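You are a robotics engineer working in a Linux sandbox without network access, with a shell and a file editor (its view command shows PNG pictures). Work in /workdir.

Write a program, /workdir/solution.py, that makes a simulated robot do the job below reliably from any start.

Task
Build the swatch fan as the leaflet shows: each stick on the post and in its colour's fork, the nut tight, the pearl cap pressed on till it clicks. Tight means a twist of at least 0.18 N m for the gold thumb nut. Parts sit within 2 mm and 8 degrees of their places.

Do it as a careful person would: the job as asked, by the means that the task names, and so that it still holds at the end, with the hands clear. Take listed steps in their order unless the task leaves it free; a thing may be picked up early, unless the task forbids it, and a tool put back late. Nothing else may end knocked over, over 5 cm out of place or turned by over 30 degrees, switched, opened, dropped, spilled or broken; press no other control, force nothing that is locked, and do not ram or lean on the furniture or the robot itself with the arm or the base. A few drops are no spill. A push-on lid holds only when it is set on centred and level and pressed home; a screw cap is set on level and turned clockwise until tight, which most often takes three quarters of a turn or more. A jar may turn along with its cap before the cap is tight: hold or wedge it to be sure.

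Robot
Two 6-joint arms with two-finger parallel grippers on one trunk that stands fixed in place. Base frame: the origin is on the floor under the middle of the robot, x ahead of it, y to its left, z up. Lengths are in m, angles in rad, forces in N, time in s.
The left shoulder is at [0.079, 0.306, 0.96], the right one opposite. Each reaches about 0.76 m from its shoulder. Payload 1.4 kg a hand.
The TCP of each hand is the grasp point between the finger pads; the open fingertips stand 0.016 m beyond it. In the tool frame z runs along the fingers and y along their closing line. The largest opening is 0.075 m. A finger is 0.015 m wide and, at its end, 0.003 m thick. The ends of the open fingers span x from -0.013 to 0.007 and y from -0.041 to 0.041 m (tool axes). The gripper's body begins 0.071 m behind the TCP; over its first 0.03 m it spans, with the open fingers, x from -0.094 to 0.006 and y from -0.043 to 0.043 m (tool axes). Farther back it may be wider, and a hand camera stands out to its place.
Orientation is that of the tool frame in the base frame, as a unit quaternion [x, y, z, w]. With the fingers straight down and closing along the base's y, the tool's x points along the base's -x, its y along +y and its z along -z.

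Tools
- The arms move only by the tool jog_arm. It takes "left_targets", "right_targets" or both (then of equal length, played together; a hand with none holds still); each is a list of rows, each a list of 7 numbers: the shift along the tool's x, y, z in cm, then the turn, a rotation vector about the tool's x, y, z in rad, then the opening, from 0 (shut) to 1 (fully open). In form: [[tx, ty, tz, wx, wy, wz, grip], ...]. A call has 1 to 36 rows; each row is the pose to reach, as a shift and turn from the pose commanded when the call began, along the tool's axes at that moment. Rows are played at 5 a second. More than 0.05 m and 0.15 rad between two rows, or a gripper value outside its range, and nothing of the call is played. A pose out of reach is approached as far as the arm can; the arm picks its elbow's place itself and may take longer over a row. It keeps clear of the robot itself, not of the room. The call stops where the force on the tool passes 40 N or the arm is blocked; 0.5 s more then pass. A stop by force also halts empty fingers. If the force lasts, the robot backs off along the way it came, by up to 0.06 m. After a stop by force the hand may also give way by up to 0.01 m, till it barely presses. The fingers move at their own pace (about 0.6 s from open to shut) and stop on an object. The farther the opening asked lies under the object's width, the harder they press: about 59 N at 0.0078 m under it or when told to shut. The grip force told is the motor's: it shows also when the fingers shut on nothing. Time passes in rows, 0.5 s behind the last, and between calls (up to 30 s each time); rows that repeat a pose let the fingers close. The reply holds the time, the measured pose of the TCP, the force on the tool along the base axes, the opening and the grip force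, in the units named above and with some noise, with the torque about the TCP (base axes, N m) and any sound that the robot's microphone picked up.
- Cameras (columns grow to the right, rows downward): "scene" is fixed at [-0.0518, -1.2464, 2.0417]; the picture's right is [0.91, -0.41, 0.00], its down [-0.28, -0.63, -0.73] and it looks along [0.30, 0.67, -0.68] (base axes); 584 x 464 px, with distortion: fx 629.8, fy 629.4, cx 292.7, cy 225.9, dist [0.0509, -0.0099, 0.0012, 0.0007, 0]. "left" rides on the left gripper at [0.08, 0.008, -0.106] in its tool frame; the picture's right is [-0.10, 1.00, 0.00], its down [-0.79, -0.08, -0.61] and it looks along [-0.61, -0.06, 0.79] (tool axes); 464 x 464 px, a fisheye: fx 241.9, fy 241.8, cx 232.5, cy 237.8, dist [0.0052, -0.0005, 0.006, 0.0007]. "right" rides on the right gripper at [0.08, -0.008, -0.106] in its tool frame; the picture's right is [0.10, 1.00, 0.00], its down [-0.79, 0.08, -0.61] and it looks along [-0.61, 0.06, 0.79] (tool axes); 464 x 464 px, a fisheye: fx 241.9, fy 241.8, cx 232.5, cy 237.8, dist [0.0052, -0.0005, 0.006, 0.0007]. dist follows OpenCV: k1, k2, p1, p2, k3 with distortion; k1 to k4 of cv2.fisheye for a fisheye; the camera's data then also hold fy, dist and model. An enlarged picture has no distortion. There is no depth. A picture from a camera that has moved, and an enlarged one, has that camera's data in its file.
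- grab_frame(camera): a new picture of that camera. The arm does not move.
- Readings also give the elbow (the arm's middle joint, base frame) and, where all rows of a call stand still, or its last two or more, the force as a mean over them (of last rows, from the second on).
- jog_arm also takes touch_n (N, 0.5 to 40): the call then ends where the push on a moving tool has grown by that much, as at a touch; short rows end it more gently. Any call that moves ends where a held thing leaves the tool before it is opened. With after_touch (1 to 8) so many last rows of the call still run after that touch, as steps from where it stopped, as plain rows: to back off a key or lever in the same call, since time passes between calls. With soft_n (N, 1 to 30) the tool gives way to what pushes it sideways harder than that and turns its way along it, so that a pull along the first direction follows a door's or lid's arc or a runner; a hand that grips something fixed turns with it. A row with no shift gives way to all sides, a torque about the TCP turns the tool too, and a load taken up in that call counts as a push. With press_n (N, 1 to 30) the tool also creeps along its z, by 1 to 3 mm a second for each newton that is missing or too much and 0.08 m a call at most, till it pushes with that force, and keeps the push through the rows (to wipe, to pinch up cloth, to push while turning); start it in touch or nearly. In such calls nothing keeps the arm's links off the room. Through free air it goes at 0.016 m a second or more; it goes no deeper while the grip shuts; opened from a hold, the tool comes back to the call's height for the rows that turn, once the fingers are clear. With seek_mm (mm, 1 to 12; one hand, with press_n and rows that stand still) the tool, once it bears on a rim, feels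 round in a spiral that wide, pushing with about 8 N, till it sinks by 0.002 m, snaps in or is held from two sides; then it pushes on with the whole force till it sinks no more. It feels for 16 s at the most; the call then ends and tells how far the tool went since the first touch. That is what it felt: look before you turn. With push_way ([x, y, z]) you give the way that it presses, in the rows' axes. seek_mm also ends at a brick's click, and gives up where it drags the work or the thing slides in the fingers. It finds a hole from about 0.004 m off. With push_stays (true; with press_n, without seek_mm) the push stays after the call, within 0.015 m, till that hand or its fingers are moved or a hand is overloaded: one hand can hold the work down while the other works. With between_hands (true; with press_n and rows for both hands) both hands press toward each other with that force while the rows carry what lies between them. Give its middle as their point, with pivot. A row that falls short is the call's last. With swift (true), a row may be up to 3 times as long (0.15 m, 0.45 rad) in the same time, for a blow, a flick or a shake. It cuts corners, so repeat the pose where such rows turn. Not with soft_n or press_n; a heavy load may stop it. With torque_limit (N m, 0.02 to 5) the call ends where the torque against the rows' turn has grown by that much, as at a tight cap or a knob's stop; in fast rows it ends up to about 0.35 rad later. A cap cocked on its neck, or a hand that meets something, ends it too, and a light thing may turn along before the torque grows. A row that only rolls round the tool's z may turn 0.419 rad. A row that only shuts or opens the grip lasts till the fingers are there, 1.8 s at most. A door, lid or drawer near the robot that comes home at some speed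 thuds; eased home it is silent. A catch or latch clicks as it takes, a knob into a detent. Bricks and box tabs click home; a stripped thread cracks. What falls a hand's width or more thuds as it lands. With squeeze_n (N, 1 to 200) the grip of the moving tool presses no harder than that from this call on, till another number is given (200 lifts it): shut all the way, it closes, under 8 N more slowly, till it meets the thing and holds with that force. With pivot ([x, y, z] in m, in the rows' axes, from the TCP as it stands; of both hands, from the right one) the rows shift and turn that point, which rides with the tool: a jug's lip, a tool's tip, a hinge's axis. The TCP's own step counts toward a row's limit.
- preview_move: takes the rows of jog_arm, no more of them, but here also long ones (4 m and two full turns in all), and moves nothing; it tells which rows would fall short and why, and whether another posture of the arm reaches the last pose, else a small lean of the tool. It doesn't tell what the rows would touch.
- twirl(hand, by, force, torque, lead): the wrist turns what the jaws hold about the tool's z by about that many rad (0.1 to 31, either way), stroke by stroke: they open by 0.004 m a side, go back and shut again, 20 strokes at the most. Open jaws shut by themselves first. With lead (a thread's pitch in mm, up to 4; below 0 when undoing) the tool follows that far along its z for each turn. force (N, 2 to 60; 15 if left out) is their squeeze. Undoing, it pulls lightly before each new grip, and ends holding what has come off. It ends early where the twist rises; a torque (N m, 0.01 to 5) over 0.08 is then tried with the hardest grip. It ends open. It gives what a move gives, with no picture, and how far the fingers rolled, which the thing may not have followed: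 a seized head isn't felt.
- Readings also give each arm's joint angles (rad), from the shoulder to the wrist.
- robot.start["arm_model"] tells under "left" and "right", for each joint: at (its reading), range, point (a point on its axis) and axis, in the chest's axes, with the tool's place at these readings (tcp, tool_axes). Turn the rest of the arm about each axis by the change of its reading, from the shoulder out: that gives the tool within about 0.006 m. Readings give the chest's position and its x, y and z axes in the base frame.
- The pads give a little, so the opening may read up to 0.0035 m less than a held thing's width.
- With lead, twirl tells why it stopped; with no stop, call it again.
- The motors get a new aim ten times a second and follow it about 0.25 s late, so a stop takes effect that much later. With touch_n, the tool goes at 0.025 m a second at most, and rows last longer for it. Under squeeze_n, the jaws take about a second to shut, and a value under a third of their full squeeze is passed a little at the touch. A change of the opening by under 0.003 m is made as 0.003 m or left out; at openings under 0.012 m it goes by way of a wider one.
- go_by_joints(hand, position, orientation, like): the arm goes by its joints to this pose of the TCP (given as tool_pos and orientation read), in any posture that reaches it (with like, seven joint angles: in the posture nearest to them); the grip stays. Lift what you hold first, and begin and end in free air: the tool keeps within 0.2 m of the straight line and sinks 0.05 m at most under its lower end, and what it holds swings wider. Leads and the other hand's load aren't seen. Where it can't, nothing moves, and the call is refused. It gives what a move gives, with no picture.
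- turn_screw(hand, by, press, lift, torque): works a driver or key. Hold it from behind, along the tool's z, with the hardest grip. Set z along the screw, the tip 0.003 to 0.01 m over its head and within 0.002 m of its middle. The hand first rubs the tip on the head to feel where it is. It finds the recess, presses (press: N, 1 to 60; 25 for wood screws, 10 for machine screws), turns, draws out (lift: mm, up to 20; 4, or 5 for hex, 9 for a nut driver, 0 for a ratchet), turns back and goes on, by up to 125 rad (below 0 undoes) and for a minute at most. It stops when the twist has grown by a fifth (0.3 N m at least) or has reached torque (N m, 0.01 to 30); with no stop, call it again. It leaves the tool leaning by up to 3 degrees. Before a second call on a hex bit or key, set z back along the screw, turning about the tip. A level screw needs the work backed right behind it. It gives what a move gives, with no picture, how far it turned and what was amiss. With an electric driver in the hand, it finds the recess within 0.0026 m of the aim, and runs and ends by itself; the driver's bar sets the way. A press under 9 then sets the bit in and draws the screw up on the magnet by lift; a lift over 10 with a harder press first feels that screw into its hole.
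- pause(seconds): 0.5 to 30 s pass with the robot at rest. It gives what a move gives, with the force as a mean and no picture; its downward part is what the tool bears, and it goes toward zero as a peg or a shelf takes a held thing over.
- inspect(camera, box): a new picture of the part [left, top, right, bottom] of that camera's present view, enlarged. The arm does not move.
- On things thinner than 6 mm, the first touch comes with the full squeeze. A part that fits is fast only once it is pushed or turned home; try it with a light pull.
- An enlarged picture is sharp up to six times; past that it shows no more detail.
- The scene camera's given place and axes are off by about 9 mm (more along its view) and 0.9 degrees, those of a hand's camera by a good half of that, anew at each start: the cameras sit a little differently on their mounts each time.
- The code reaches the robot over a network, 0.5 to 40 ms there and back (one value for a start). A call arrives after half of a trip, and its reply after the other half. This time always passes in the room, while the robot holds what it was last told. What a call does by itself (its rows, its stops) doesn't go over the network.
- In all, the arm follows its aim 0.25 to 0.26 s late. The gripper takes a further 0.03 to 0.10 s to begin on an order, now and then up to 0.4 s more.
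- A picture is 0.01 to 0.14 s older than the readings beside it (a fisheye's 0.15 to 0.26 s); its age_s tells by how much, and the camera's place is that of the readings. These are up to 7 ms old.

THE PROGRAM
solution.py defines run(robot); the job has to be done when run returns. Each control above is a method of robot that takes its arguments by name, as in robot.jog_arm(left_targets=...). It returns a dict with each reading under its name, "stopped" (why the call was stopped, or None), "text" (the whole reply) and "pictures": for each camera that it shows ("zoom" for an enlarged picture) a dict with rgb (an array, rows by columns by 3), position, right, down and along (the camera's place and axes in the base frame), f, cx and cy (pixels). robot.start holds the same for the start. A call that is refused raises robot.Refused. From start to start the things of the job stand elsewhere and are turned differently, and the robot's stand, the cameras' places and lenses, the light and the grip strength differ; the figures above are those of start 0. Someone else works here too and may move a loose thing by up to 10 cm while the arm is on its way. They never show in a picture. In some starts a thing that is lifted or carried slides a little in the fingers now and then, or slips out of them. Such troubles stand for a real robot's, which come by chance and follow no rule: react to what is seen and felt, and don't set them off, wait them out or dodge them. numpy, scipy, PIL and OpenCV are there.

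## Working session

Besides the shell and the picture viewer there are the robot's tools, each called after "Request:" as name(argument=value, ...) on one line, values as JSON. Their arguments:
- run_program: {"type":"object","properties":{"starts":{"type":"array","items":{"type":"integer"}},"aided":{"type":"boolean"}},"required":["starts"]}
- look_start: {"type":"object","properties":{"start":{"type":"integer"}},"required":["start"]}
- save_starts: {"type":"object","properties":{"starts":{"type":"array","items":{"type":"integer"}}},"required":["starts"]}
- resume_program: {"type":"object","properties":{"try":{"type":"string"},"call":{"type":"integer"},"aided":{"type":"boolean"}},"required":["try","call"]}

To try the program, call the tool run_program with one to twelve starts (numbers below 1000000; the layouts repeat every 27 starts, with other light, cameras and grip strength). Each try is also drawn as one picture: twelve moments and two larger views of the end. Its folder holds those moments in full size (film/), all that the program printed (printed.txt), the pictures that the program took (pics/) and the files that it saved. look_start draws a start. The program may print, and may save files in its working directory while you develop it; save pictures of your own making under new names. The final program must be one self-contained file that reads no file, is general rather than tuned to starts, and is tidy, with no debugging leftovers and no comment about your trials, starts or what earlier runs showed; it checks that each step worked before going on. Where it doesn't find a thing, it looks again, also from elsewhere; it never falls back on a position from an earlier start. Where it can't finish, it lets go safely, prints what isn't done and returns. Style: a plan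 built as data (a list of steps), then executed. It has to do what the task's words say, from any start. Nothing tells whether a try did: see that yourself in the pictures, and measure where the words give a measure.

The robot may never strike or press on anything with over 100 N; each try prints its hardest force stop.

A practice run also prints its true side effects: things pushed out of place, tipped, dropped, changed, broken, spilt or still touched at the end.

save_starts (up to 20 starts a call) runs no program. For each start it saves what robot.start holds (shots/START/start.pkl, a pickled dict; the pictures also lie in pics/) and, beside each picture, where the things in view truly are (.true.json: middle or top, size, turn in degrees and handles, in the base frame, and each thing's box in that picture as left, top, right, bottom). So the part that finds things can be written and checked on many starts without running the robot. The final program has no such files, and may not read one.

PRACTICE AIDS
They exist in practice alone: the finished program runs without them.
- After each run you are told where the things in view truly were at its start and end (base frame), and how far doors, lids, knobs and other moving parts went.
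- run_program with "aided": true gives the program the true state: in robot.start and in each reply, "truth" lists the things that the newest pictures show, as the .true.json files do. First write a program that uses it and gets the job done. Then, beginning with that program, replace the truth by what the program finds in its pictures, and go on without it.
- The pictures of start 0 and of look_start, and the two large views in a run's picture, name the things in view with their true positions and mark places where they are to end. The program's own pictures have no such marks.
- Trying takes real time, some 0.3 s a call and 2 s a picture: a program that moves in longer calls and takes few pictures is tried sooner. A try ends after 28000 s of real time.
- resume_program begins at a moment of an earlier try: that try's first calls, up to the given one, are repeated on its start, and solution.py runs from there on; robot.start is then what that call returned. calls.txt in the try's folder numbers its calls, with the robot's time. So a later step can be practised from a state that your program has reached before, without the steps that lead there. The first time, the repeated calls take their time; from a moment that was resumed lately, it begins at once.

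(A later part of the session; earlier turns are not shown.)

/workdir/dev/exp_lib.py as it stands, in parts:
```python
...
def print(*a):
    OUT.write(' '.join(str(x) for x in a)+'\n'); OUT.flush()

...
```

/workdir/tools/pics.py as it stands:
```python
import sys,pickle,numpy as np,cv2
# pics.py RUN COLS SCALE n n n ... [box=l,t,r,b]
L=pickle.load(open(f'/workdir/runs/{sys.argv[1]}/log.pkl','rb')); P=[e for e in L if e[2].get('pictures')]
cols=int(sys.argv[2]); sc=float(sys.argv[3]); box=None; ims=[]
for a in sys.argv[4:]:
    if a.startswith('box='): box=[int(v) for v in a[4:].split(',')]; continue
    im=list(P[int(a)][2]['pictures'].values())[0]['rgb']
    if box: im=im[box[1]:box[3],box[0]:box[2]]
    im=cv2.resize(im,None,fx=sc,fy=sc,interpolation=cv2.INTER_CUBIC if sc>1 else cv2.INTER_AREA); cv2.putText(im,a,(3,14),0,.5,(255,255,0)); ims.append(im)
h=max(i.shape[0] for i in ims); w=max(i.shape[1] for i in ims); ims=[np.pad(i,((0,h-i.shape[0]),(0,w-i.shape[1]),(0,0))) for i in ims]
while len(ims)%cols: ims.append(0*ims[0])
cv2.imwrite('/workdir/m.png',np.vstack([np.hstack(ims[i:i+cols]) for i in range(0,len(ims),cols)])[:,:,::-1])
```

Request:
run_program(starts=[6,1,10,5,3,21], aided=true)

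```text
start 6: the program ran to its end; ended at 553 s after 338 calls; force stops 0; side effects: none; picture: runs/014_start6/film.png
truly, at the start (base frame, m): swatch fan stand middle [0.412, -0.019, 0.778], turned -104.0 degrees; red swatch stick middle [0.442, 0.196, 0.762], turned -91.0 degrees; orange swatch stick middle [0.469, -0.268, 0.762], turned -92.0 degrees; yellow swatch stick middle [0.443, 0.276, 0.762], turned -91.0 degrees; green swatch stick middle [0.47, -0.228, 0.762], turned -92.0 degrees; teal swatch stick middle [0.442, 0.156, 0.762], turned -91.0 degrees; blue swatch stick middle [0.466, -0.347, 0.762], turned -92.0 degrees; purple swatch stick middle [0.444, 0.316, 0.762], turned -91.0 degrees; pink swatch stick middle [0.467, -0.307, 0.762], turned -92.0 degrees; white swatch stick middle [0.471, -0.188, 0.762], turned -92.0 degrees; black swatch stick middle [0.443, 0.236, 0.762], turned -91.0 degrees; hub cover middle [0.376, -0.204, 0.752], turned -92.0 degrees; gold thumb nut middle [0.374, -0.264, 0.754], turned -92.0 degrees; pearl cap middle [0.372, -0.324, 0.757], turned -92.0 degrees; stick board middle [0.451, 0.236, 0.75], turned -91.0 degrees; black powder jar middle [0.546, -0.54, 0.761], turned -90.0 degrees
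truly, at the end (base frame, m): swatch fan stand middle [0.383, -0.004, 0.778], turned -72.0 degrees; red swatch stick middle [0.357, 0.046, 0.764], turned 27.0 degrees; orange swatch stick middle [0.378, 0.053, 0.766], turned 5.0 degrees; yellow swatch stick middle [0.4, 0.051, 0.768], turned -17.0 degrees; green swatch stick middle [0.419, 0.041, 0.77], turned -38.0 degrees; teal swatch stick middle [0.433, 0.023, 0.772], turned -61.0 degrees; blue swatch stick middle [0.44, 0.004, 0.774], turned -83.0 degrees; purple swatch stick middle [0.438, -0.019, 0.776], turned -105.0 degrees; pink swatch stick middle [0.429, -0.039, 0.778], turned -127.0 degrees; white swatch stick middle [0.412, -0.053, 0.78], turned -149.0 degrees; black swatch stick middle [0.392, -0.06, 0.782], turned -171.0 degrees; hub cover middle [0.376, -0.204, 0.752], turned -92.0 degrees; gold thumb nut middle [0.374, -0.264, 0.754], turned -92.0 degrees; pearl cap middle [0.372, -0.324, 0.757], turned -92.0 degrees; nut and stick board middle [0.452, -0.267, 0.75], turned -92.0 degrees; stick board middle [0.451, 0.236, 0.75], turned -91.0 degrees

start 1: the program ran to its end; ended at 124 s after 68 calls; force stops 0; side effects: sf red is still touched; picture: runs/014_start1/film.png
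truly, at the start (base frame, m): swatch fan stand middle [0.538, -0.029, 0.778], turned -98.0 degrees; red swatch stick middle [0.534, 0.17, 0.762], turned -88.0 degrees; orange swatch stick middle [0.571, -0.312, 0.762], turned -111.0 degrees; yellow swatch stick middle [0.531, 0.25, 0.762], turned -88.0 degrees; green swatch stick middle [0.585, -0.275, 0.762], turned -111.0 degrees; teal swatch stick middle [0.536, 0.13, 0.762], turned -88.0 degrees; blue swatch stick middle [0.543, -0.387, 0.762], turned -111.0 degrees; purple swatch stick middle [0.529, 0.29, 0.762], turned -88.0 degrees; pink swatch stick middle [0.557, -0.349, 0.762], turned -111.0 degrees; white swatch stick middle [0.599, -0.237, 0.762], turned -111.0 degrees; black swatch stick middle [0.533, 0.21, 0.762], turned -88.0 degrees; hub cover middle [0.62, -0.193, 0.744], turned 75.0 degrees; gold thumb nut middle [0.48, -0.264, 0.754], turned 14.0 degrees; pearl cap middle [0.438, -0.352, 0.757], turned 173.0 degrees; stick board middle [0.541, 0.21, 0.75], turned -88.0 degrees; black powder jar middle [0.596, -0.54, 0.761], turned -90.0 degrees
truly, at the end (base frame, m): swatch fan stand middle [0.457, -0.028, 0.778], turned -130.0 degrees; red swatch stick middle [0.433, 0.045, 0.829], turned -35.0 degrees; orange swatch stick middle [0.571, -0.312, 0.762], turned -111.0 degrees; yellow swatch stick middle [0.531, 0.25, 0.762], turned -88.0 degrees; green swatch stick middle [0.585, -0.275, 0.762], turned -111.0 degrees; teal swatch stick middle [0.536, 0.13, 0.762], turned -88.0 degrees; blue swatch stick middle [0.543, -0.387, 0.762], turned -111.0 degrees; purple swatch stick middle [0.529, 0.29, 0.762], turned -88.0 degrees; pink swatch stick middle [0.557, -0.349, 0.762], turned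 -111.0 degrees; white swatch stick middle [0.599, -0.237, 0.762], turned -111.0 degrees; black swatch stick middle [0.533, 0.21, 0.762], turned -88.0 degrees; hub cover middle [0.62, -0.193, 0.744], turned 75.0 degrees; gold thumb nut middle [0.48, -0.264, 0.754], turned 14.0 degrees; pearl cap middle [0.438, -0.352, 0.757], turned 173.0 degrees; stick board middle [0.541, 0.21, 0.75], turned -88.0 degrees; swatch fan leaflet middle [0.765, 0.051, 0.873], turned -90.0 degrees
truly, parts that move: door lever turns from 0 (shut) to 40 (open) degrees: -0 at the start, -0 to -0 on the way, -0 at the end
^^^^^^^
  File "solution.py", line 1338, in lay_stick
    held, _ = self.see_both(arm, number, held, 8)
              ~~~~~~~~~~~~~^^^^^^^^^^^^^^^^^^^^^^
  File "solution.py", line 1321, in see_both
    raise Trouble("the stand is not where it was")
<run_path>.Trouble: the stand is not where it was

start 10: the program ran to its end; ended at 336 s after 210 calls; force stops 0; side effects: none; picture: runs/014_start10/film.png
truly, at the start (base frame, m): swatch fan stand middle [0.474, 0.132, 0.778], turned -12.0 degrees; red swatch stick middle [0.478, 0.369, 0.762], turned -106.0 degrees; orange swatch stick middle [0.478, -0.145, 0.762], turned -90.0 degrees; yellow swatch stick middle [0.5, 0.446, 0.762], turned -106.0 degrees; green swatch stick middle [0.478, -0.105, 0.762], turned -90.0 degrees; teal swatch stick middle [0.468, 0.33, 0.762], turned -106.0 degrees; blue swatch stick middle [0.478, -0.225, 0.762], turned -90.0 degrees; purple swatch stick middle [0.511, 0.484, 0.762], turned -106.0 degrees; pink swatch stick middle [0.478, -0.185, 0.762], turned -90.0 degrees; white swatch stick middle [0.478, -0.065, 0.762], turned -90.0 degrees;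 black swatch stick middle [0.489, 0.407, 0.762], turned -106.0 degrees; hub cover middle [0.469, -0.134, 0.752], turned -37.0 degrees; gold thumb nut middle [0.352, -0.126, 0.75], turned 101.0 degrees; pearl cap middle [0.332, -0.194, 0.748], turned -111.0 degrees; stick board middle [0.497, 0.405, 0.75], turned -106.0 degrees; purple powder jar middle [0.546, -0.455, 0.761], turned -90.0 degrees
truly, at the end (base frame, m): swatch fan stand middle [0.375, 0.096, 0.778], turned -116.0 degrees; red swatch stick middle [0.392, 0.15, 0.764], turned -18.0 degrees; orange swatch stick middle [0.411, 0.14, 0.766], turned -39.0 degrees; yellow swatch stick middle [0.426, 0.123, 0.768], turned -62.0 degrees; green swatch stick middle [0.431, 0.102, 0.77], turned -84.0 degrees; teal swatch stick middle [0.431, 0.08, 0.772], turned -105.0 degrees; blue swatch stick middle [0.478, -0.225, 0.762], turned -90.0 degrees; purple swatch stick middle [0.511, 0.484, 0.762], turned -106.0 degrees; pink swatch stick middle [0.478, -0.185, 0.762], turned -90.0 degrees; white swatch stick middle [0.478, -0.065, 0.762], turned -90.0 degrees; black swatch stick middle [0.489, 0.407, 0.762], turned -106.0 degrees; hub cover middle [0.474, -0.132, 0.752], turned -38.0 degrees; gold thumb nut middle [0.352, -0.126, 0.75], turned 101.0 degrees; pearl cap middle [0.332, -0.194, 0.748], turned -111.0 degrees; nut and stick board middle [0.461, -0.145, 0.75], turned -90.0 degrees; swatch fan leaflet middle [0.715, 0.169, 0.873], turned -90.0 degrees
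^^^^
  File "solution.py", line 1364, in lay_stick
    self.check_stick(arm, number)
    ~~~~~~~~~~~~~~~~^^^^^^^^^^^^^
  File "solution.py", line 1373, in check_stick
    raise Trouble(f"the {NAMES[number]} stick does not lie in its fork")
<run_path>.Trouble: the teal stick does not lie in its fork

start 5: the program ran to its end; ended at 258 s after 161 calls; force stops 0; side effects: none; picture: runs/014_start5/film.png
truly, at the start (base frame, m): swatch fan stand middle [0.557, 0.024, 0.778], turned -81.0 degrees; red swatch stick middle [0.53, 0.232, 0.762], turned -75.0 degrees; orange swatch stick middle [0.573, -0.273, 0.762], turned -92.0 degrees; yellow swatch stick middle [0.509, 0.309, 0.762], turned -75.0 degrees; green swatch stick middle [0.575, -0.233, 0.762], turned -92.0 degrees; teal swatch stick middle [0.54, 0.193, 0.762], turned -75.0 degrees; blue swatch stick middle [0.571, -0.353, 0.762], turned -92.0 degrees; purple swatch stick middle [0.498, 0.347, 0.762], turned -75.0 degrees; pink swatch stick middle [0.572, -0.313, 0.762], turned -92.0 degrees; white swatch stick middle [0.576, -0.193, 0.762], turned -92.0 degrees; black swatch stick middle [0.519, 0.27, 0.762], turned -75.0 degrees; hub cover middle [0.498, -0.161, 0.749], turned 39.0 degrees; gold thumb nut middle [0.452, -0.23, 0.751], turned -24.0 degrees; pearl cap middle [0.464, -0.3, 0.757], turned 161.0 degrees; door lever middle [0.138, 0.672, 1.021], turned to -0.0 degrees (shut 0.0, open 40.0); stick board middle [0.527, 0.272, 0.75], turned -75.0 degrees
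truly, at the end (base frame, m): swatch fan stand middle [0.453, 0.0, 0.778], turned -125.0 degrees; red swatch stick middle [0.478, 0.051, 0.764], turned -26.0 degrees; orange swatch stick middle [0.495, 0.038, 0.766], turned -48.0 degrees; yellow swatch stick middle [0.506, 0.02, 0.768], turned -70.0 degrees; green swatch stick middle [0.575, -0.233, 0.762], turned -92.0 degrees; teal swatch stick middle [0.54, 0.193, 0.762], turned -75.0 degrees; blue swatch stick middle [0.571, -0.353, 0.762], turned -92.0 degrees; purple swatch stick middle [0.498, 0.347, 0.762], turned -75.0 degrees; pink swatch stick middle [0.572, -0.313, 0.762], turned -92.0 degrees; white swatch stick middle [0.576, -0.193, 0.762], turned -92.0 degrees; black swatch stick middle [0.519, 0.27, 0.762], turned -75.0 degrees; hub cover middle [0.498, -0.161, 0.749], turned 39.0 degrees; gold thumb nut middle [0.452, -0.23, 0.751], turned -24.0 degrees; pearl cap middle [0.464, -0.3, 0.757], turned 161.0 degrees; stick board middle [0.527, 0.272, 0.75], turned -75.0 degrees; swatch fan leaflet middle [0.79, 0.035, 0.873], turned -91.0 degrees
truly, parts that move: door lever turns from 0 (shut) to 40 (open) degrees: -0 at the start, -0 to -0 on the way, -0 at the end
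^^
  File "solution.py", line 1364, in lay_stick
    self.check_stick(arm, number)
    ~~~~~~~~~~~~~~~~^^^^^^^^^^^^^
  File "solution.py", line 1373, in check_stick
    raise Trouble(f"the {NAMES[number]} stick does not lie in its fork")
<run_path>.Trouble: the yellow stick does not lie in its fork

start 3: the program ran to its end; ended at 204 s after 117 calls; force stops 0; side effects: sf orange is still touched; picture: runs/014_start3/film.png
truly, at the start (base frame, m): swatch fan stand middle [0.523, 0.097, 0.778], turned 108.0 degrees; red swatch stick middle [0.557, 0.313, 0.762], turned -96.0 degrees; orange swatch stick middle [0.578, -0.228, 0.762], turned -108.0 degrees; yellow swatch stick middle [0.566, 0.393, 0.762], turned -96.0 degrees; green swatch stick middle [0.59, -0.19, 0.762], turned -108.0 degrees; teal swatch stick middle [0.553, 0.273, 0.762], turned -96.0 degrees; blue swatch stick middle [0.553, -0.305, 0.762], turned -108.0 degrees; purple swatch stick middle [0.57, 0.432, 0.762], turned -96.0 degrees; pink swatch stick middle [0.566, -0.267, 0.762], turned -108.0 degrees; white swatch stick middle [0.602, -0.152, 0.762], turned -108.0 degrees; black swatch stick middle [0.562, 0.353, 0.762], turned -96.0 degrees; hub cover middle [0.669, -0.293, 0.744], turned -121.0 degrees; gold thumb nut middle [0.46, -0.267, 0.754], turned 43.0 degrees; pearl cap middle [0.519, -0.095, 0.748], turned -18.0 degrees; door lever middle [0.139, 0.722, 1.021], turned to -0.0 degrees (shut 0.0, open 40.0); stick board middle [0.57, 0.352, 0.75], turned -96.0 degrees
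truly, at the end (base frame, m): swatch fan stand middle [0.451, 0.034, 0.778], turned -135.0 degrees; red swatch stick middle [0.484, 0.081, 0.764], turned -36.0 degrees; orange swatch stick middle [0.488, 0.054, 0.837], turned -59.0 degrees; yellow swatch stick middle [0.566, 0.393, 0.762], turned -96.0 degrees; green swatch stick middle [0.59, -0.19, 0.762], turned -108.0 degrees; teal swatch stick middle [0.553, 0.273, 0.762], turned -96.0 degrees; blue swatch stick middle [0.553, -0.305, 0.762], turned -108.0 degrees; purple swatch stick middle [0.57, 0.432, 0.762], turned -96.0 degrees; pink swatch stick middle [0.566, -0.267, 0.762], turned -108.0 degrees; white swatch stick middle [0.602, -0.152, 0.762], turned -108.0 degrees; black swatch stick middle [0.562, 0.353, 0.762], turned -96.0 degrees; hub cover middle [0.669, -0.293, 0.744], turned -121.0 degrees; gold thumb nut middle [0.46, -0.267, 0.754], turned 43.0 degrees; pearl cap middle [0.519, -0.095, 0.748], turned -18.0 degrees; nut and stick board middle [0.561, -0.223, 0.75], turned -108.0 degrees; swatch fan leaflet middle [0.816, 0.085, 0.873], turned -91.0 degrees
truly, parts that move: door lever turns from 0 (shut) to 40 (open) degrees: -0 at the start, -0 to -0 on the way, -0 at the end
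^^^^^^^
  File "solution.py", line 1338, in lay_stick
    held, _ = self.see_both(arm, number, held, 8)
              ~~~~~~~~~~~~~^^^^^^^^^^^^^^^^^^^^^^
  File "solution.py", line 1321, in see_both
    raise Trouble("the stand is not where it was")
<run_path>.Trouble: the stand is not where it was

start 21: the program ran to its end; ended at 559 s after 350 calls; force stops 0; side effects: none; picture: runs/014_start21/film.png
truly, at the start (base frame, m): swatch fan stand middle [0.42, -0.083, 0.778], turned -173.0 degrees; red swatch stick middle [0.423, 0.148, 0.762], turned -84.0 degrees; orange swatch stick middle [0.478, -0.345, 0.762], turned -90.0 degrees; yellow swatch stick middle [0.415, 0.228, 0.762], turned -84.0 degrees; green swatch stick middle [0.478, -0.305, 0.762], turned -90.0 degrees; teal swatch stick middle [0.428, 0.108, 0.762], turned -84.0 degrees; blue swatch stick middle [0.478, -0.425, 0.762], turned -90.0 degrees; purple swatch stick middle [0.41, 0.267, 0.762], turned -84.0 degrees; pink swatch stick middle [0.478, -0.385, 0.762], turned -90.0 degrees; white swatch stick middle [0.478, -0.265, 0.762], turned -90.0 degrees; black swatch stick middle [0.419, 0.188, 0.762], turned -84.0 degrees; hub cover middle [0.549, -0.429, 0.752], turned 132.0 degrees; gold thumb nut middle [0.355, -0.341, 0.751], turned 16.0 degrees; pearl cap middle [0.364, -0.428, 0.757], turned -3.0 degrees; nut and stick board middle [0.461, -0.345, 0.75], turned -90.0 degrees; stick board middle [0.427, 0.189, 0.75], turned -84.0 degrees
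truly, at the end (base frame, m): swatch fan stand middle [0.387, -0.055, 0.778], turned -80.0 degrees; red swatch stick middle [0.369, -0.001, 0.764], turned 19.0 degrees; orange swatch stick middle [0.39, 0.002, 0.766], turned -3.0 degrees; yellow swatch stick middle [0.412, -0.004, 0.768], turned -25.0 degrees; green swatch stick middle [0.43, -0.017, 0.77], turned -47.0 degrees; teal swatch stick middle [0.441, -0.034, 0.772], turned -69.0 degrees; blue swatch stick middle [0.445, -0.056, 0.774], turned -91.0 degrees; purple swatch stick middle [0.439, -0.077, 0.776], turned -113.0 degrees; pink swatch stick middle [0.428, -0.095, 0.778], turned -135.0 degrees; white swatch stick middle [0.409, -0.108, 0.78], turned -157.0 degrees; black swatch stick middle [0.388, -0.113, 0.782], turned -179.0 degrees; hub cover middle [0.549, -0.429, 0.752], turned 132.0 degrees; gold thumb nut middle [0.355, -0.341, 0.751], turned 16.0 degrees; pearl cap middle [0.364, -0.428, 0.757], turned -3.0 degrees; nut and stick board middle [0.461, -0.345, 0.75], turned -90.0 degrees; stick board middle [0.427, 0.189, 0.75], turned -84.0 degrees
truly, parts that move: door lever turns from 0 (shut) to 40 (open) degrees: -0 at the start, -0 to -0 on the way, -0 at the end
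```

```bash
cd /workdir; for s in 1 10 5 3; do echo == $s; grep -v "cal \|fingers" runs/014_start$s/out.txt | cut -c1-190 | grep -B5 Traceback; grep "lift\|stand off\|face" runs/014_start$s/out.txt; done; for s in 6 21; do grep "laid\|END" runs/014_start$s/out.txt | cut -c1-150; done
```

```text
== 1
[58/20] stand off [ 3.19 -0.91] 1
[58/20] DONE bring the stand within reach
[61/21] hover 0 left 12 0.86 [-0.35  1.25 -1.71  0.05 -0.61  0.22] z 0.7603
[63/22]   at grip 0.92 [0.22 0.42 0.52] z 0.7603
[68/23]     see 0.92 72 0.98 195 hand [ 0.04  0.46 -0.51 -0.03 -0.3  -0.19] stand [-19.12  58.87   1.93   0.59  -0.     4.15]
[68/23] Traceback (most recent call last):
[38/18] face [ 0.4  -0.01] -135 [0.3  0.29 0.29 0.29 0.28]
[38/18] stand off [-130.55   30.25] -35
[50/19] lift [16.77 11.02 33.71] [-0.82 -2.13  7.14]
[58/20] stand off [ 3.19 -0.91] 1
== 10
[205/81]     see 0.82 50 0.88 187 hand [ 0.1   0.04 -0.1   0.06 -0.02 -0.03] stand [ 0.1  -0.02  0.02  0.01  0.03 -0.03]
[205/81]   stage 9 ring [1.18 0.21 1.28] fork [1.18 0.26 1.25] F [-0.2, 0.0, -0.8]
[207/82]     see 0.83 49 0.86 191 hand [-0.06  0.04  0.32  0.09  0.21  0.02] stand [ 0.01  0.02 -0.23 -0.02 -0.06 -0.03]
[207/82]   stage -1.5 ring [0.98 0.34 0.38] fork [0.98 0.28 0.44] F [-1.2, 0.6, 1.0]
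[210/83] laid 4 0.52 0.85 [-0.85  0.18  0.52 -0.85 -0.71  1.23] t 336.4
[210/83] Traceback (most recent call last):
[38/18] face [0.39 0.1 ] -117 [0.3  0.25 0.25 0.25 0.25]
[38/18] stand off [-92.28 -36.54] -105
[48/19] lift [ 3.29  0.62 34.61] [0.26 0.19 7.01]
[56/20] stand off [7.52 1.43] -1
== 5
[156/50]     see 0.87 42 0.88 180 hand [-0.09  0.05 -0.75  0.46 -0.2  -0.1 ] stand [ 0.1  -0.23  0.05  0.04 -0.    0.02]
[156/50]   stage 7.5 ring [ 1.01 -0.51 -0.4 ] fork [ 1.01 -0.55 -0.1 ] F [-0.6, 0.0, -0.2]
[158/51]     see 0.8 40 0.91 195 hand [ 0.13  0.01 -0.03  0.01  0.3   0.  ] stand [-0.37 -0.33 -0.04 -0.02 -0.07  0.05]
[158/51]   stage -1.5 ring [ 1.23 -0.52 -1.28] fork [ 1.23 -0.63 -0.61] F [0.1, -0.4, 0.3]
[161/52] laid 2 0.65 0.91 [-0.37  0.27 -0.4  -0.37  0.22 -0.34] t 258.5
[161/52] Traceback (most recent call last):
[38/18] face [0.45 0.  ] -123 [0.29 0.26 0.26 0.26 0.26]
[38/18] stand off [-102.71  -26.54] -42
[51/19] lift [ 19.96 -12.22  40.09] [-1.7   0.64  8.03]
[63/20] stand off [3.31 2.39] -18
[72/21] lift [ 5.88 -2.69 33.81] [-1.22  0.42  4.95]
[85/22] stand off [-0.14 -2.52] 1
== 3
[104/33] DONE lay the red stick
[108/34] hover 1 right 28 0.85 [ 7.1   1.49 -2.99 -0.09 -0.07  1.88] z 0.759
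[110/35]   at grip 0.79 [-3.56 -1.5  -3.18] z 0.7593
[112/36]   at grip 0.87 [-0.52 -1.04 -0.18] z 0.7593
[117/37]     see 0.93 75 0.95 167 hand [-0.36 -1.73  0.12 -0.31  0.18  0.24] stand [-16.84   3.71   1.17  -0.13  -0.     1.29]
[117/37] Traceback (most recent call last):
[38/18] face [0.45 0.03] -132 [0.3  0.25 0.25 0.25 0.25]
[38/18] stand off [-82.88 -71.86] 119
[43/20] stand off [-70.33 -61.78] 120
[53/21] lift [11.23 -5.01 35.35] [-0.97  0.58  6.96]
[63/22] stand off [ 2.43 -1.89] 10
[74/23] lift [11.73 -6.66 36.75] [-1.74  0.94  7.26]
[82/24] stand off [3.14 1.37] 4
[86/32] laid 0 0.97 0.97 [-0.2   0.3  -0.55 -0.21  0.09  0.04] t 168.3
[110/41] laid 1 0.94 0.97 [ 0.39 -0.1  -0.65  0.38  0.23  0.11] t 204.2
[136/51] laid 2 0.73 0.96 [ 0.34  0.05 -0.27  0.33 -0.7   0.39] t 243.1
[160/60] laid 3 0.9 0.96 [-0.26 -0.44 -0.47 -0.26  0.08  0.14] t 279
[182/68] laid 4 0.81 0.93 [-0.24  0.16 -0.36 -0.25 -1.15 -0.04] t 312.3
[243/82] laid 5 0.9 0.93 [-0.18  0.02 -0.13 -0.18  0.51  0.21] t 410.2
[265/90] laid 6 0.8 0.85 [-0.15  0.01 -0.74 -0.16 -0.69  0.09] t 443.6
[287/98] laid 7 0.78 0.87 [ 0.02 -0.51 -0.2   0.02 -1.35 -0.09] t 476.8
[310/107] laid 8 0.89 0.88 [-0.33 -0.33 -0.55 -0.34 -0.48  0.09] t 508
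[336/117] laid 9 0.71 0.82 [-0.37 -0.27 -0.4  -0.38 -0.61  0.51] t 547
[338/117] END real 1045 cpu 61.33
[86/32] laid 0 0.93 0.95 [ 0.08 -0.16 -0.95  0.08 -0.75 -0.18] t 155
[110/41] laid 1 0.73 0.96 [ 0.2  -0.22  0.02  0.2  -0.17  0.15] t 191.3
[138/52] laid 2 0.78 0.91 [-0.21  0.01 -0.41 -0.22 -0.89 -0.37] t 233
[168/64] laid 3 0.71 0.91 [-0.18 -0.54  0.18 -0.18 -1.34  0.28] t 277.8
[194/74] laid 4 0.74 0.89 [ 0.3   0.19 -0.12  0.3  -0.12  0.06] t 317.2
[233/84] laid 5 0.74 0.9 [ 0.38  0.17 -0.01  0.38 -0.08  0.08] t 384.1
[267/98] laid 6 0.82 0.86 [ 0.1   0.21 -1.13  0.09 -0.52 -0.32] t 433.9
[297/110] laid 7 0.77 0.89 [-0.59 -0.06 -0.12 -0.59 -0.57  0.12] t 479.2
[322/120] laid 8 0.83 0.83 [-0.33 -0.59  0.03 -0.34 -0.81  1.49] t 513.8
[348/130] laid 9 0.84 0.9 [ 0.71 -0.19 -0.83  0.71 -0.53  0.03] t 552.7
[350/130] END real 1009 cpu 50.87
```

```bash
cd /workdir; head -20 runs/014_start3/out.txt | cut -c1-230; python3 - <<'EOF'
import pickle
for s in (3,1):
    L=pickle.load(open(f'/workdir/runs/014_start{s}/log.pkl','rb')); last=None
    for i,e in enumerate(L):
        for t in e[2].get('truth',[]) or []:
            if t['name']=='swatch fan stand' and (t['centre'],t['yaw'])!=last: last=(t['centre'],t['yaw']); print(s,i,e[0],last)
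print(L[68][2].keys())
for i in range(62,69): r=L[i][2]; print(i,L[i][0],r.get('time'),r.get('left_tool_pos'),r.get('right_tool_pos'))
EOF
python3 tools/pics.py 014_start10 3 2 82 83 box=110,40,370,330; cp m.png m1.png;  python3 tools/pics.py 014_start5 3 2 52 box=110,40,370,330; python3 - <<'EOF'
import cv2,numpy as np
a=cv2.imread('/workdir/m1.png'); b=cv2.imread('/workdir/m.png'); a[:,1040:]=b[:,:520]
cv2.imwrite('/workdir/m.png',a)
EOF
```

```text
[2/1] fingers left 1 [ 2.35 -5.2  -0.47 -0.13 -0.25  0.33]
[6/3] fingers right 1 [ 0.87 -1.25 -6.11 -0.12 -0.26  0.18]
[8/4] DONE find the fingertips
[11/5] cal left 0.95 187 [-3.51 -6.25  4.85 -2.04 -0.17  0.25]
[13/6] cal left 0.96 206 [ 0.95 -2.7   0.68 -0.63  0.12  0.15]
[15/7] cal left 0.96 170 [-2.06 -0.18  2.68 -0.24  0.32  0.19]
[17/8] cal left 0.94 162 [-1.57  0.88  0.77  0.04  0.01 -0.04]
[19/9] cal left 0.91 211 [ 0.09 -0.01 -0.1   0.09  0.11  0.01]
[21/10] cal left 0.92 162 [-0.96 -0.41  0.65  0.03  0.17 -0.06]
[23/11] cal left 0.97 202 [ 2.03 -1.04 -0.42  0.11  0.06  0.08]
[30/14] cal right 0.96 169 [ -9.53 -10.67  -3.74   0.77   2.37   0.94]
[32/15] cal right 0.96 199 [ 0.9   1.23 -0.78  0.04 -0.01  0.11]
[34/16] cal right 0.92 159 [ 1.75 -0.58 -0.13 -0.26 -0.    0.17]
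[36/17] cal right 0.95 210 [-0.78 -1.24 -1.12 -0.29  0.07  0.06]
[38/18] cal right 0.9 185 [ 1.12 -1.04  0.05 -0.43 -0.03 -0.03]
[38/18] errors [array([ 0.1, -0.3, -0.5,  1.8, -0.3,  2.9]), array([-0. ,  0.2,  0.1, -1.6, -1.1,  1.2])] [array([-0.01,  0.01, -0.1 , -0.17]), array([ 0.01, -0.04, -0.  , -0.1 ])] [0.53 0.1  0.74]
[38/18] DONE calibrate the arms
[38/18] front 0.339
[38/18] sticks {0: ([0.5511, 0.3074, 0.762], -8), 1: ([0.5769, -0.2257, 0.762], -18), 2: ([0.5602, 0.3883, 0.762], -6), 3: ([0.5878, -0.1881, 0.762], -19), 4: ([0.5466, 0.2683, 0.762], -7), 5: ([0.555, -0.3005, 0.762], -18), 6: ([
[38/18] DONE find the sticks
3 0 start ([0.523, 0.097, 0.778], 108.0)
3 51 jog_arm ([0.519, 0.098, 0.78], 108.0)
3 52 jog_arm ([0.52, 0.098, 0.782], 108.0)
3 53 jog_arm ([0.521, 0.097, 0.783], 108.0)
3 54 jog_arm ([0.459, 0.029, 0.779], -142.0)
3 55 jog_arm ([0.454, 0.033, 0.779], -142.0)
3 56 jog_arm ([0.45, 0.036, 0.78], -142.0)
3 57 jog_arm ([0.451, 0.037, 0.787], -141.0)
3 58 jog_arm ([0.453, 0.036, 0.781], -141.0)
3 59 jog_arm ([0.452, 0.038, 0.778], -141.0)
3 70 jog_arm ([0.451, 0.038, 0.779], -141.0)
3 71 jog_arm ([0.45, 0.038, 0.78], -141.0)
3 72 jog_arm ([0.448, 0.038, 0.782], -142.0)
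3 74 jog_arm ([0.449, 0.037, 0.783], -141.0)
3 75 jog_arm ([0.453, 0.03, 0.783], -133.0)
3 76 jog_arm ([0.453, 0.031, 0.782], -133.0)
3 77 jog_arm ([0.452, 0.033, 0.781], -135.0)
3 78 jog_arm ([0.451, 0.034, 0.778], -135.0)
1 0 start ([0.538, -0.029, 0.778], -98.0)
1 44 jog_arm ([0.537, -0.03, 0.778], -98.0)
1 45 jog_arm ([0.536, -0.03, 0.778], -98.0)
1 46 jog_arm ([0.536, -0.03, 0.779], -98.0)
1 47 jog_arm ([0.532, -0.033, 0.781], -98.0)
1 48 jog_arm ([0.533, -0.032, 0.783], -97.0)
1 49 jog_arm ([0.534, -0.032, 0.784], -97.0)
1 50 jog_arm ([0.534, -0.032, 0.783], -97.0)
1 51 jog_arm ([0.424, -0.004, 0.782], -133.0)
1 52 jog_arm ([0.415, -0.001, 0.782], -133.0)
1 53 jog_arm ([0.407, -0.003, 0.781], -133.0)
1 54 jog_arm ([0.406, -0.004, 0.778], -134.0)
1 60 jog_arm ([0.457, -0.028, 0.778], -130.0)
dict_keys(['stopped', 'text', 'taken', 'truth', 'pictures'])
62 jog_arm 116.7 [0.5371, 0.1683, 0.7728] [0.2954, -0.4238, 0.931]
63 grab_frame None None None
64 jog_arm 118.2 [0.5371, 0.1681, 0.7729] [0.2954, -0.4238, 0.931]
65 jog_arm 119.5 [0.5348, 0.1697, 0.7821] [0.2954, -0.4239, 0.931]
66 jog_arm 120.8 [0.5351, 0.1688, 0.8467] [0.2953, -0.4238, 0.931]
67 jog_arm 123.5 [0.4351, 0.0454, 0.8404] [0.2953, -0.4239, 0.931]
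68 grab_frame None None NoneTraceback (most recent call last):
  File "<stdin>", line 2, in <module>
ValueError: could not broadcast input array from shape (928,520,3) into shape (928,1744,3)
```

View /workdir/m.png

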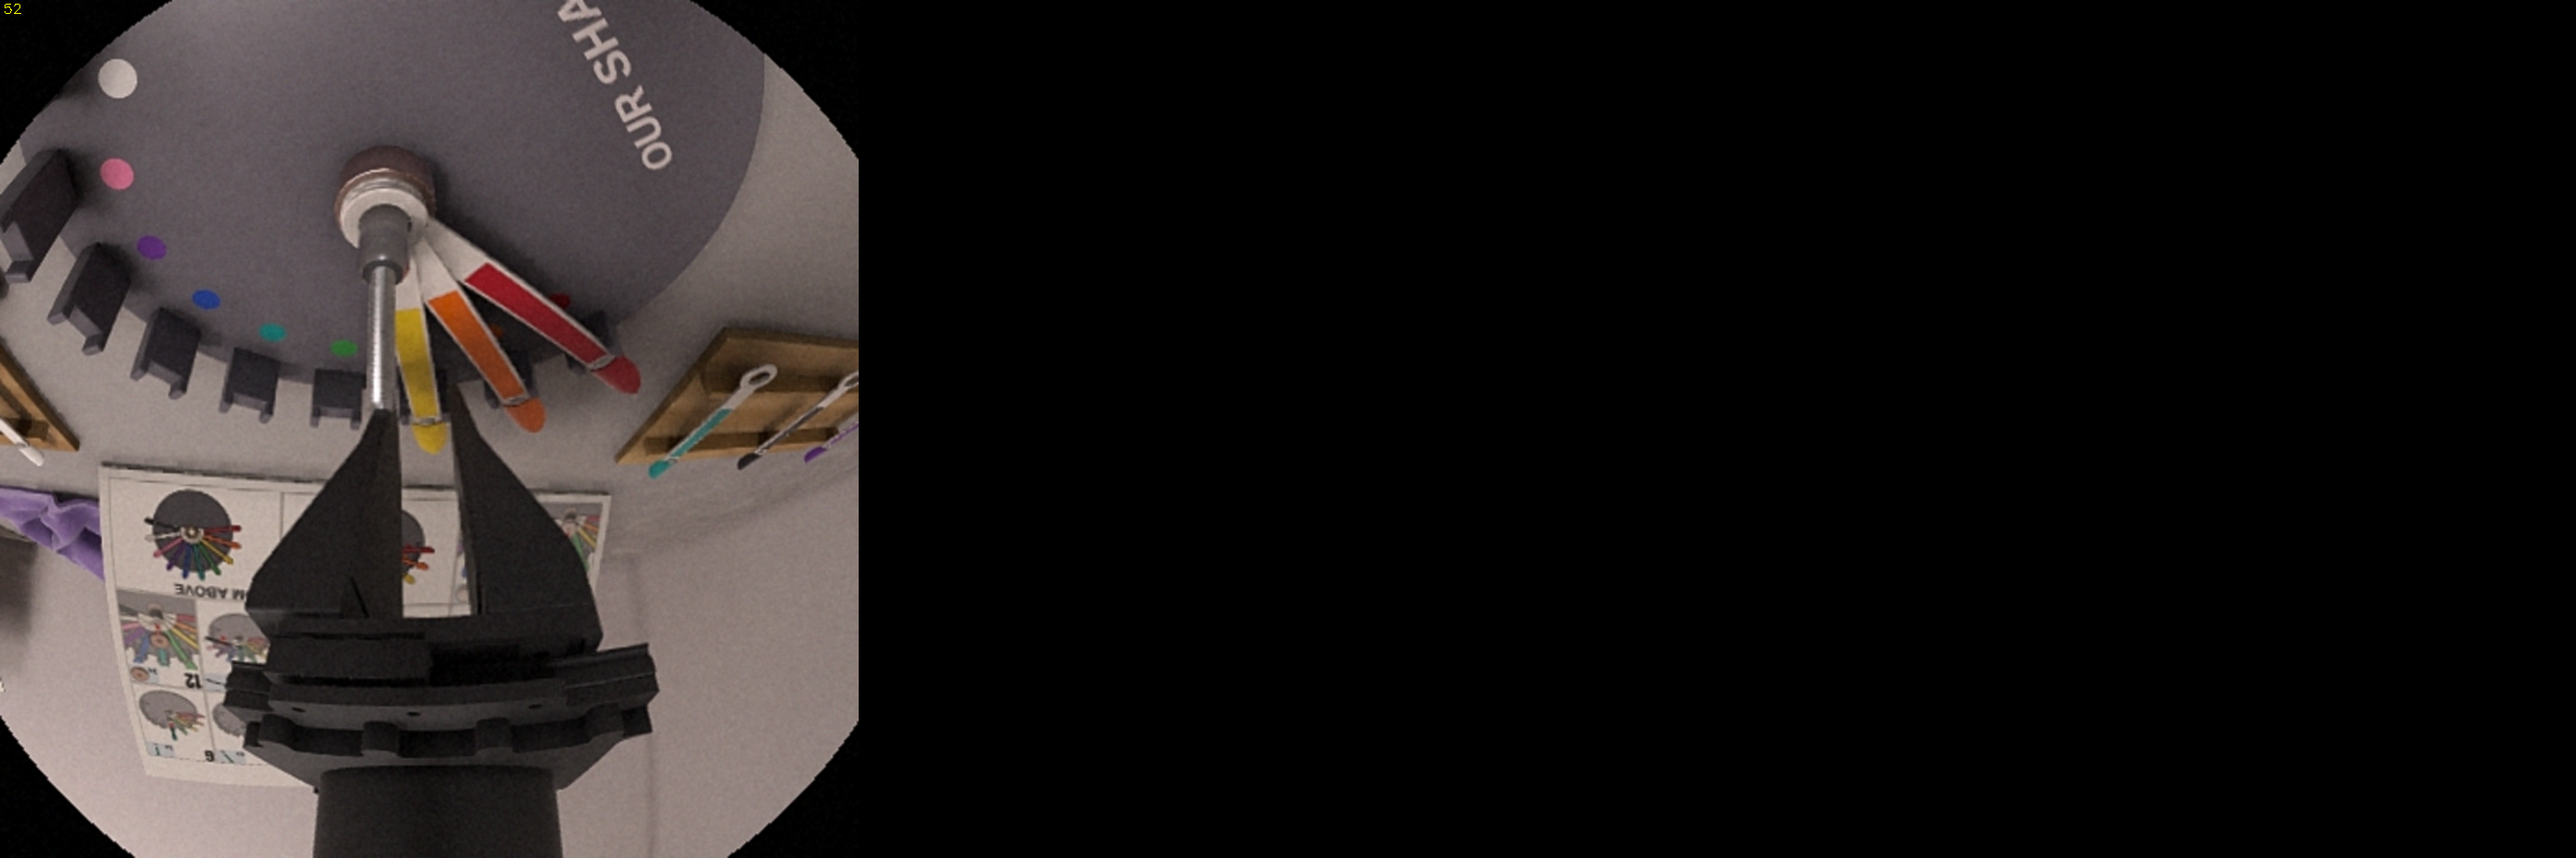

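```bash
cd /workdir; python3 - <<'EOF'
s=open('tools/pics.py').read()
s=s.replace("for a in sys.argv[4:]:","for a in sorted(sys.argv[4:],key=lambda a:not a.startswith('box=')):")
open('tools/pics.py','w').write(s)
import pickle,numpy as np,cv2
L=pickle.load(open('/workdir/runs/014_start1/log.pkl','rb'))
for i in range(54,62): r=L[i][2]; print(i,L[i][0],list(L[i][1])[:1],r.get('time'),r.get('left_tool_pos'),r.get('right_tool_pos'),[t['centre'] for t in r.get('truth',[]) if t['name']=='swatch fan stand'])
L=pickle.load(open('/workdir/runs/014_start3/log.pkl','rb')); P=[e for e in L if e[2].get('pictures')]
ims=[list(P[n][2]['pictures'].values())[0]['rgb'][:,:,::-1] for n in (12,13)]
ims+=[cv2.resize(cv2.imread(f'/workdir/runs/010_start19/{n}.png'),(464,464)) for n in ('g0','g1','h1','i1')]
cv2.imwrite('m.png',np.vstack([np.hstack(ims[:3]),np.hstack(ims[3:])]))
EOF
ls runs/014_start6/snap* | tail -3
```

```text
54 jog_arm ['right_targets'] 101.2 [0.2682, 0.4169, 0.9236] [0.4044, 0.0153, 0.7911] [[0.406, -0.004, 0.778]]
55 jog_arm ['right_targets'] 102.6 [0.2682, 0.4169, 0.9236] [0.4029, 0.0156, 0.7898] [[0.406, -0.004, 0.778]]
56 jog_arm ['right_targets'] 103.8 [0.2682, 0.4169, 0.9236] [0.4037, 0.0155, 0.8539] [[0.406, -0.004, 0.778]]
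57 jog_arm ['right_targets'] 105.0 [0.2682, 0.4169, 0.9236] [0.3977, 0.0159, 0.8676] [[0.406, -0.004, 0.778]]
58 grab_frame ['camera'] None None None [[0.406, -0.004, 0.778]]
59 jog_arm ['right_targets'] 109.7 [0.2682, 0.4168, 0.9236] [0.2955, -0.4238, 0.931] [[0.406, -0.004, 0.778]]
60 jog_arm ['left_targets'] 113.4 [0.5371, 0.167, 0.8221] [0.2955, -0.4238, 0.931] [[0.457, -0.028, 0.778]]
61 grab_frame ['camera'] None None None [[0.457, -0.028, 0.778]]
runs/014_start6/snap_0287_0.00.pkl
runs/014_start6/snap_0310_0.00.pkl
runs/014_start6/snap_0336_0.00.pkl
```

View /workdir/m.png

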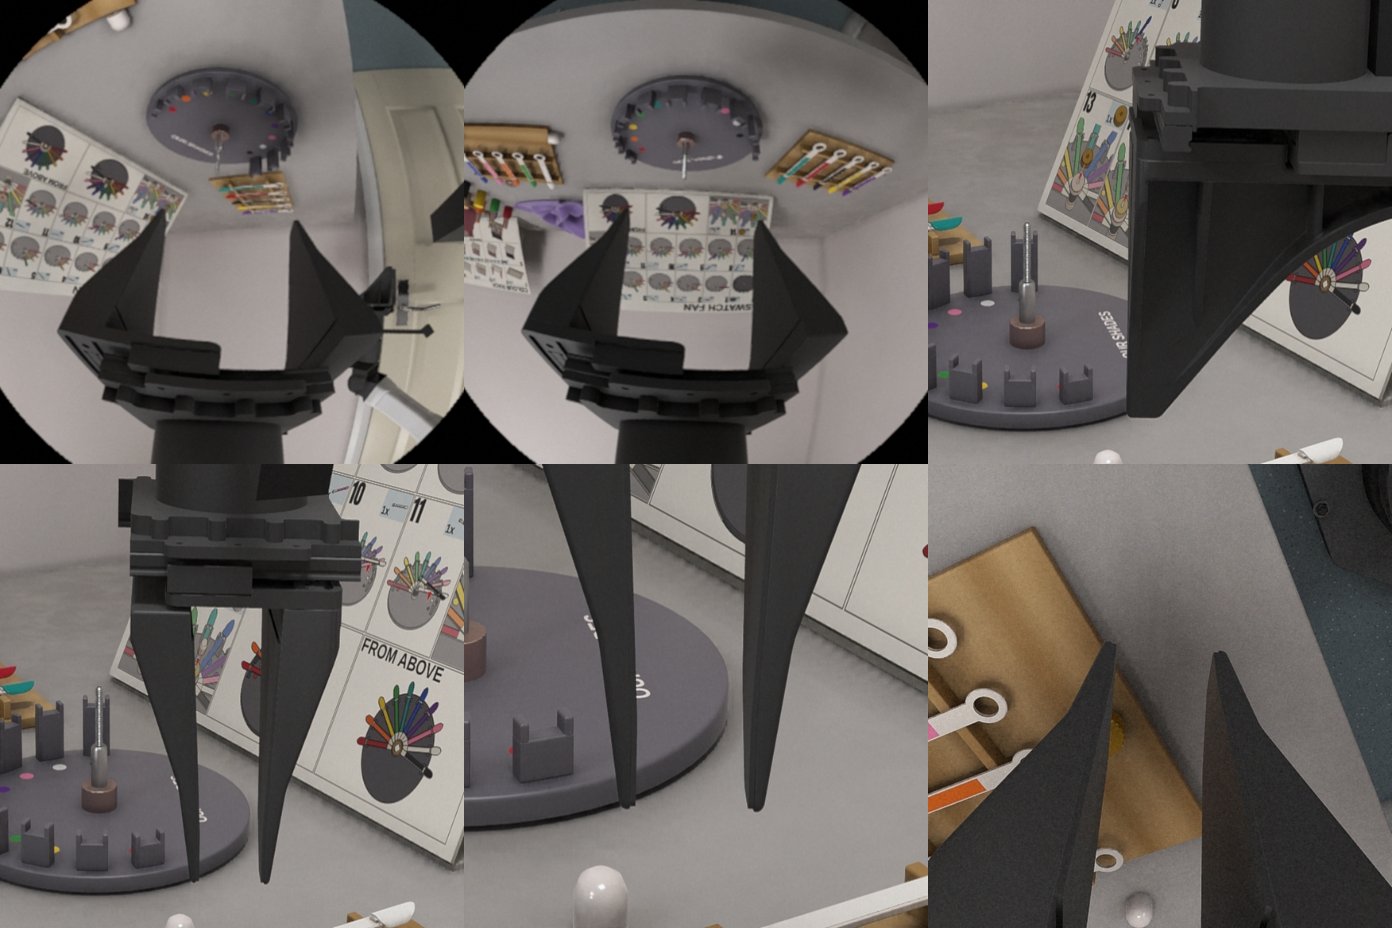

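```bash
cd /workdir; python3 - <<'EOF'
import cv2,numpy as np
rows=[]
for s in (3,5,10,19):
    rows.append(np.hstack([cv2.resize(cv2.imread(f'/workdir/runs/008_start{s}/{n}.png'),(280,280),interpolation=cv2.INTER_AREA) for n in ('h0','h1','n0','n1','c0','c1')]))
cv2.imwrite('m.png',np.vstack(rows))
EOF
grep -n "def exp" -A32 runs/008_start3/solution.py | tail -34
```

```text
141:def exp(robot):
142-    R=Arm(robot,'right'); L=Arm(robot,'left')
143-    L.jmove(T(down(rad(-10),rad(15)),[0.42,0.26,0.94]),g=1,hold=1)
144-    R.jmove(T(down(rad(10),rad(15)),[0.42,-0.22,0.94]),g=1,hold=1)
145-    L.pic('sL'); R.pic('sR')
146-    tr={}
147-    for e in LOG:
148-        if e[0]=='pic':
149-            for t in e[5]: tr[t['name']]=t
150-    tr.update(truth(robot))
151-    R.pic('sR1',[112,40,352,280]); L.pic('sL1',[112,40,352,280])
152-    for n,k in (('hub cover','h'),('gold thumb nut','n'),('pearl cap','c')):
153-        c=np.array(tr[n]['centre']); a=radial(R,c)
154-        for j,(da,back,dz) in enumerate(((0,0.0,0.06),(35,0.0,0.06))):
155-            G=None
156-            for d in (da,-da,da/2,0):
157-                G=pick_pose(R,c+[0,0,dz],a+rad(d),20*j)
158-                if G is not None: break
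159-            R.jmove(G,hold=1); zoom(R,f'{k}{j}',c,50)
160-            if j==0: R.pic(f'{k}f')
161-    R.jmove(T(down(rad(10),rad(15)),[0.42,-0.22,0.94]),g=1,hold=1)
162-    c=np.array(tr['black swatch stick']['centre']); a=rad(tr['black swatch stick']['yaw']+90)
163-    L.jmove(pick_pose(L,c+[0,0,0.06],a),g=0.35,hold=1); L.pic('k0'); zoom(L,'k1',c,110)
164-    c=np.array(tr['swatch fan stand']['centre']); c[2]=0.748; a=radial(L,c)
165-    for j,(da,back,z) in enumerate(((0,0.0,0.87),(30,0.02,0.86),(-30,0.02,0.86))):
166-        G=pick_pose(L,c-back*uvec(a)+[0,0,z-c[2]],a+rad(da))
167-        if G is None: continue
168-        L.jmove(G,hold=1); zoom(L,f't{j}',c,125)
169-        if j==0: L.pic('tf'); zoom(L,'tz',c+[0,0,0.03],50)
```

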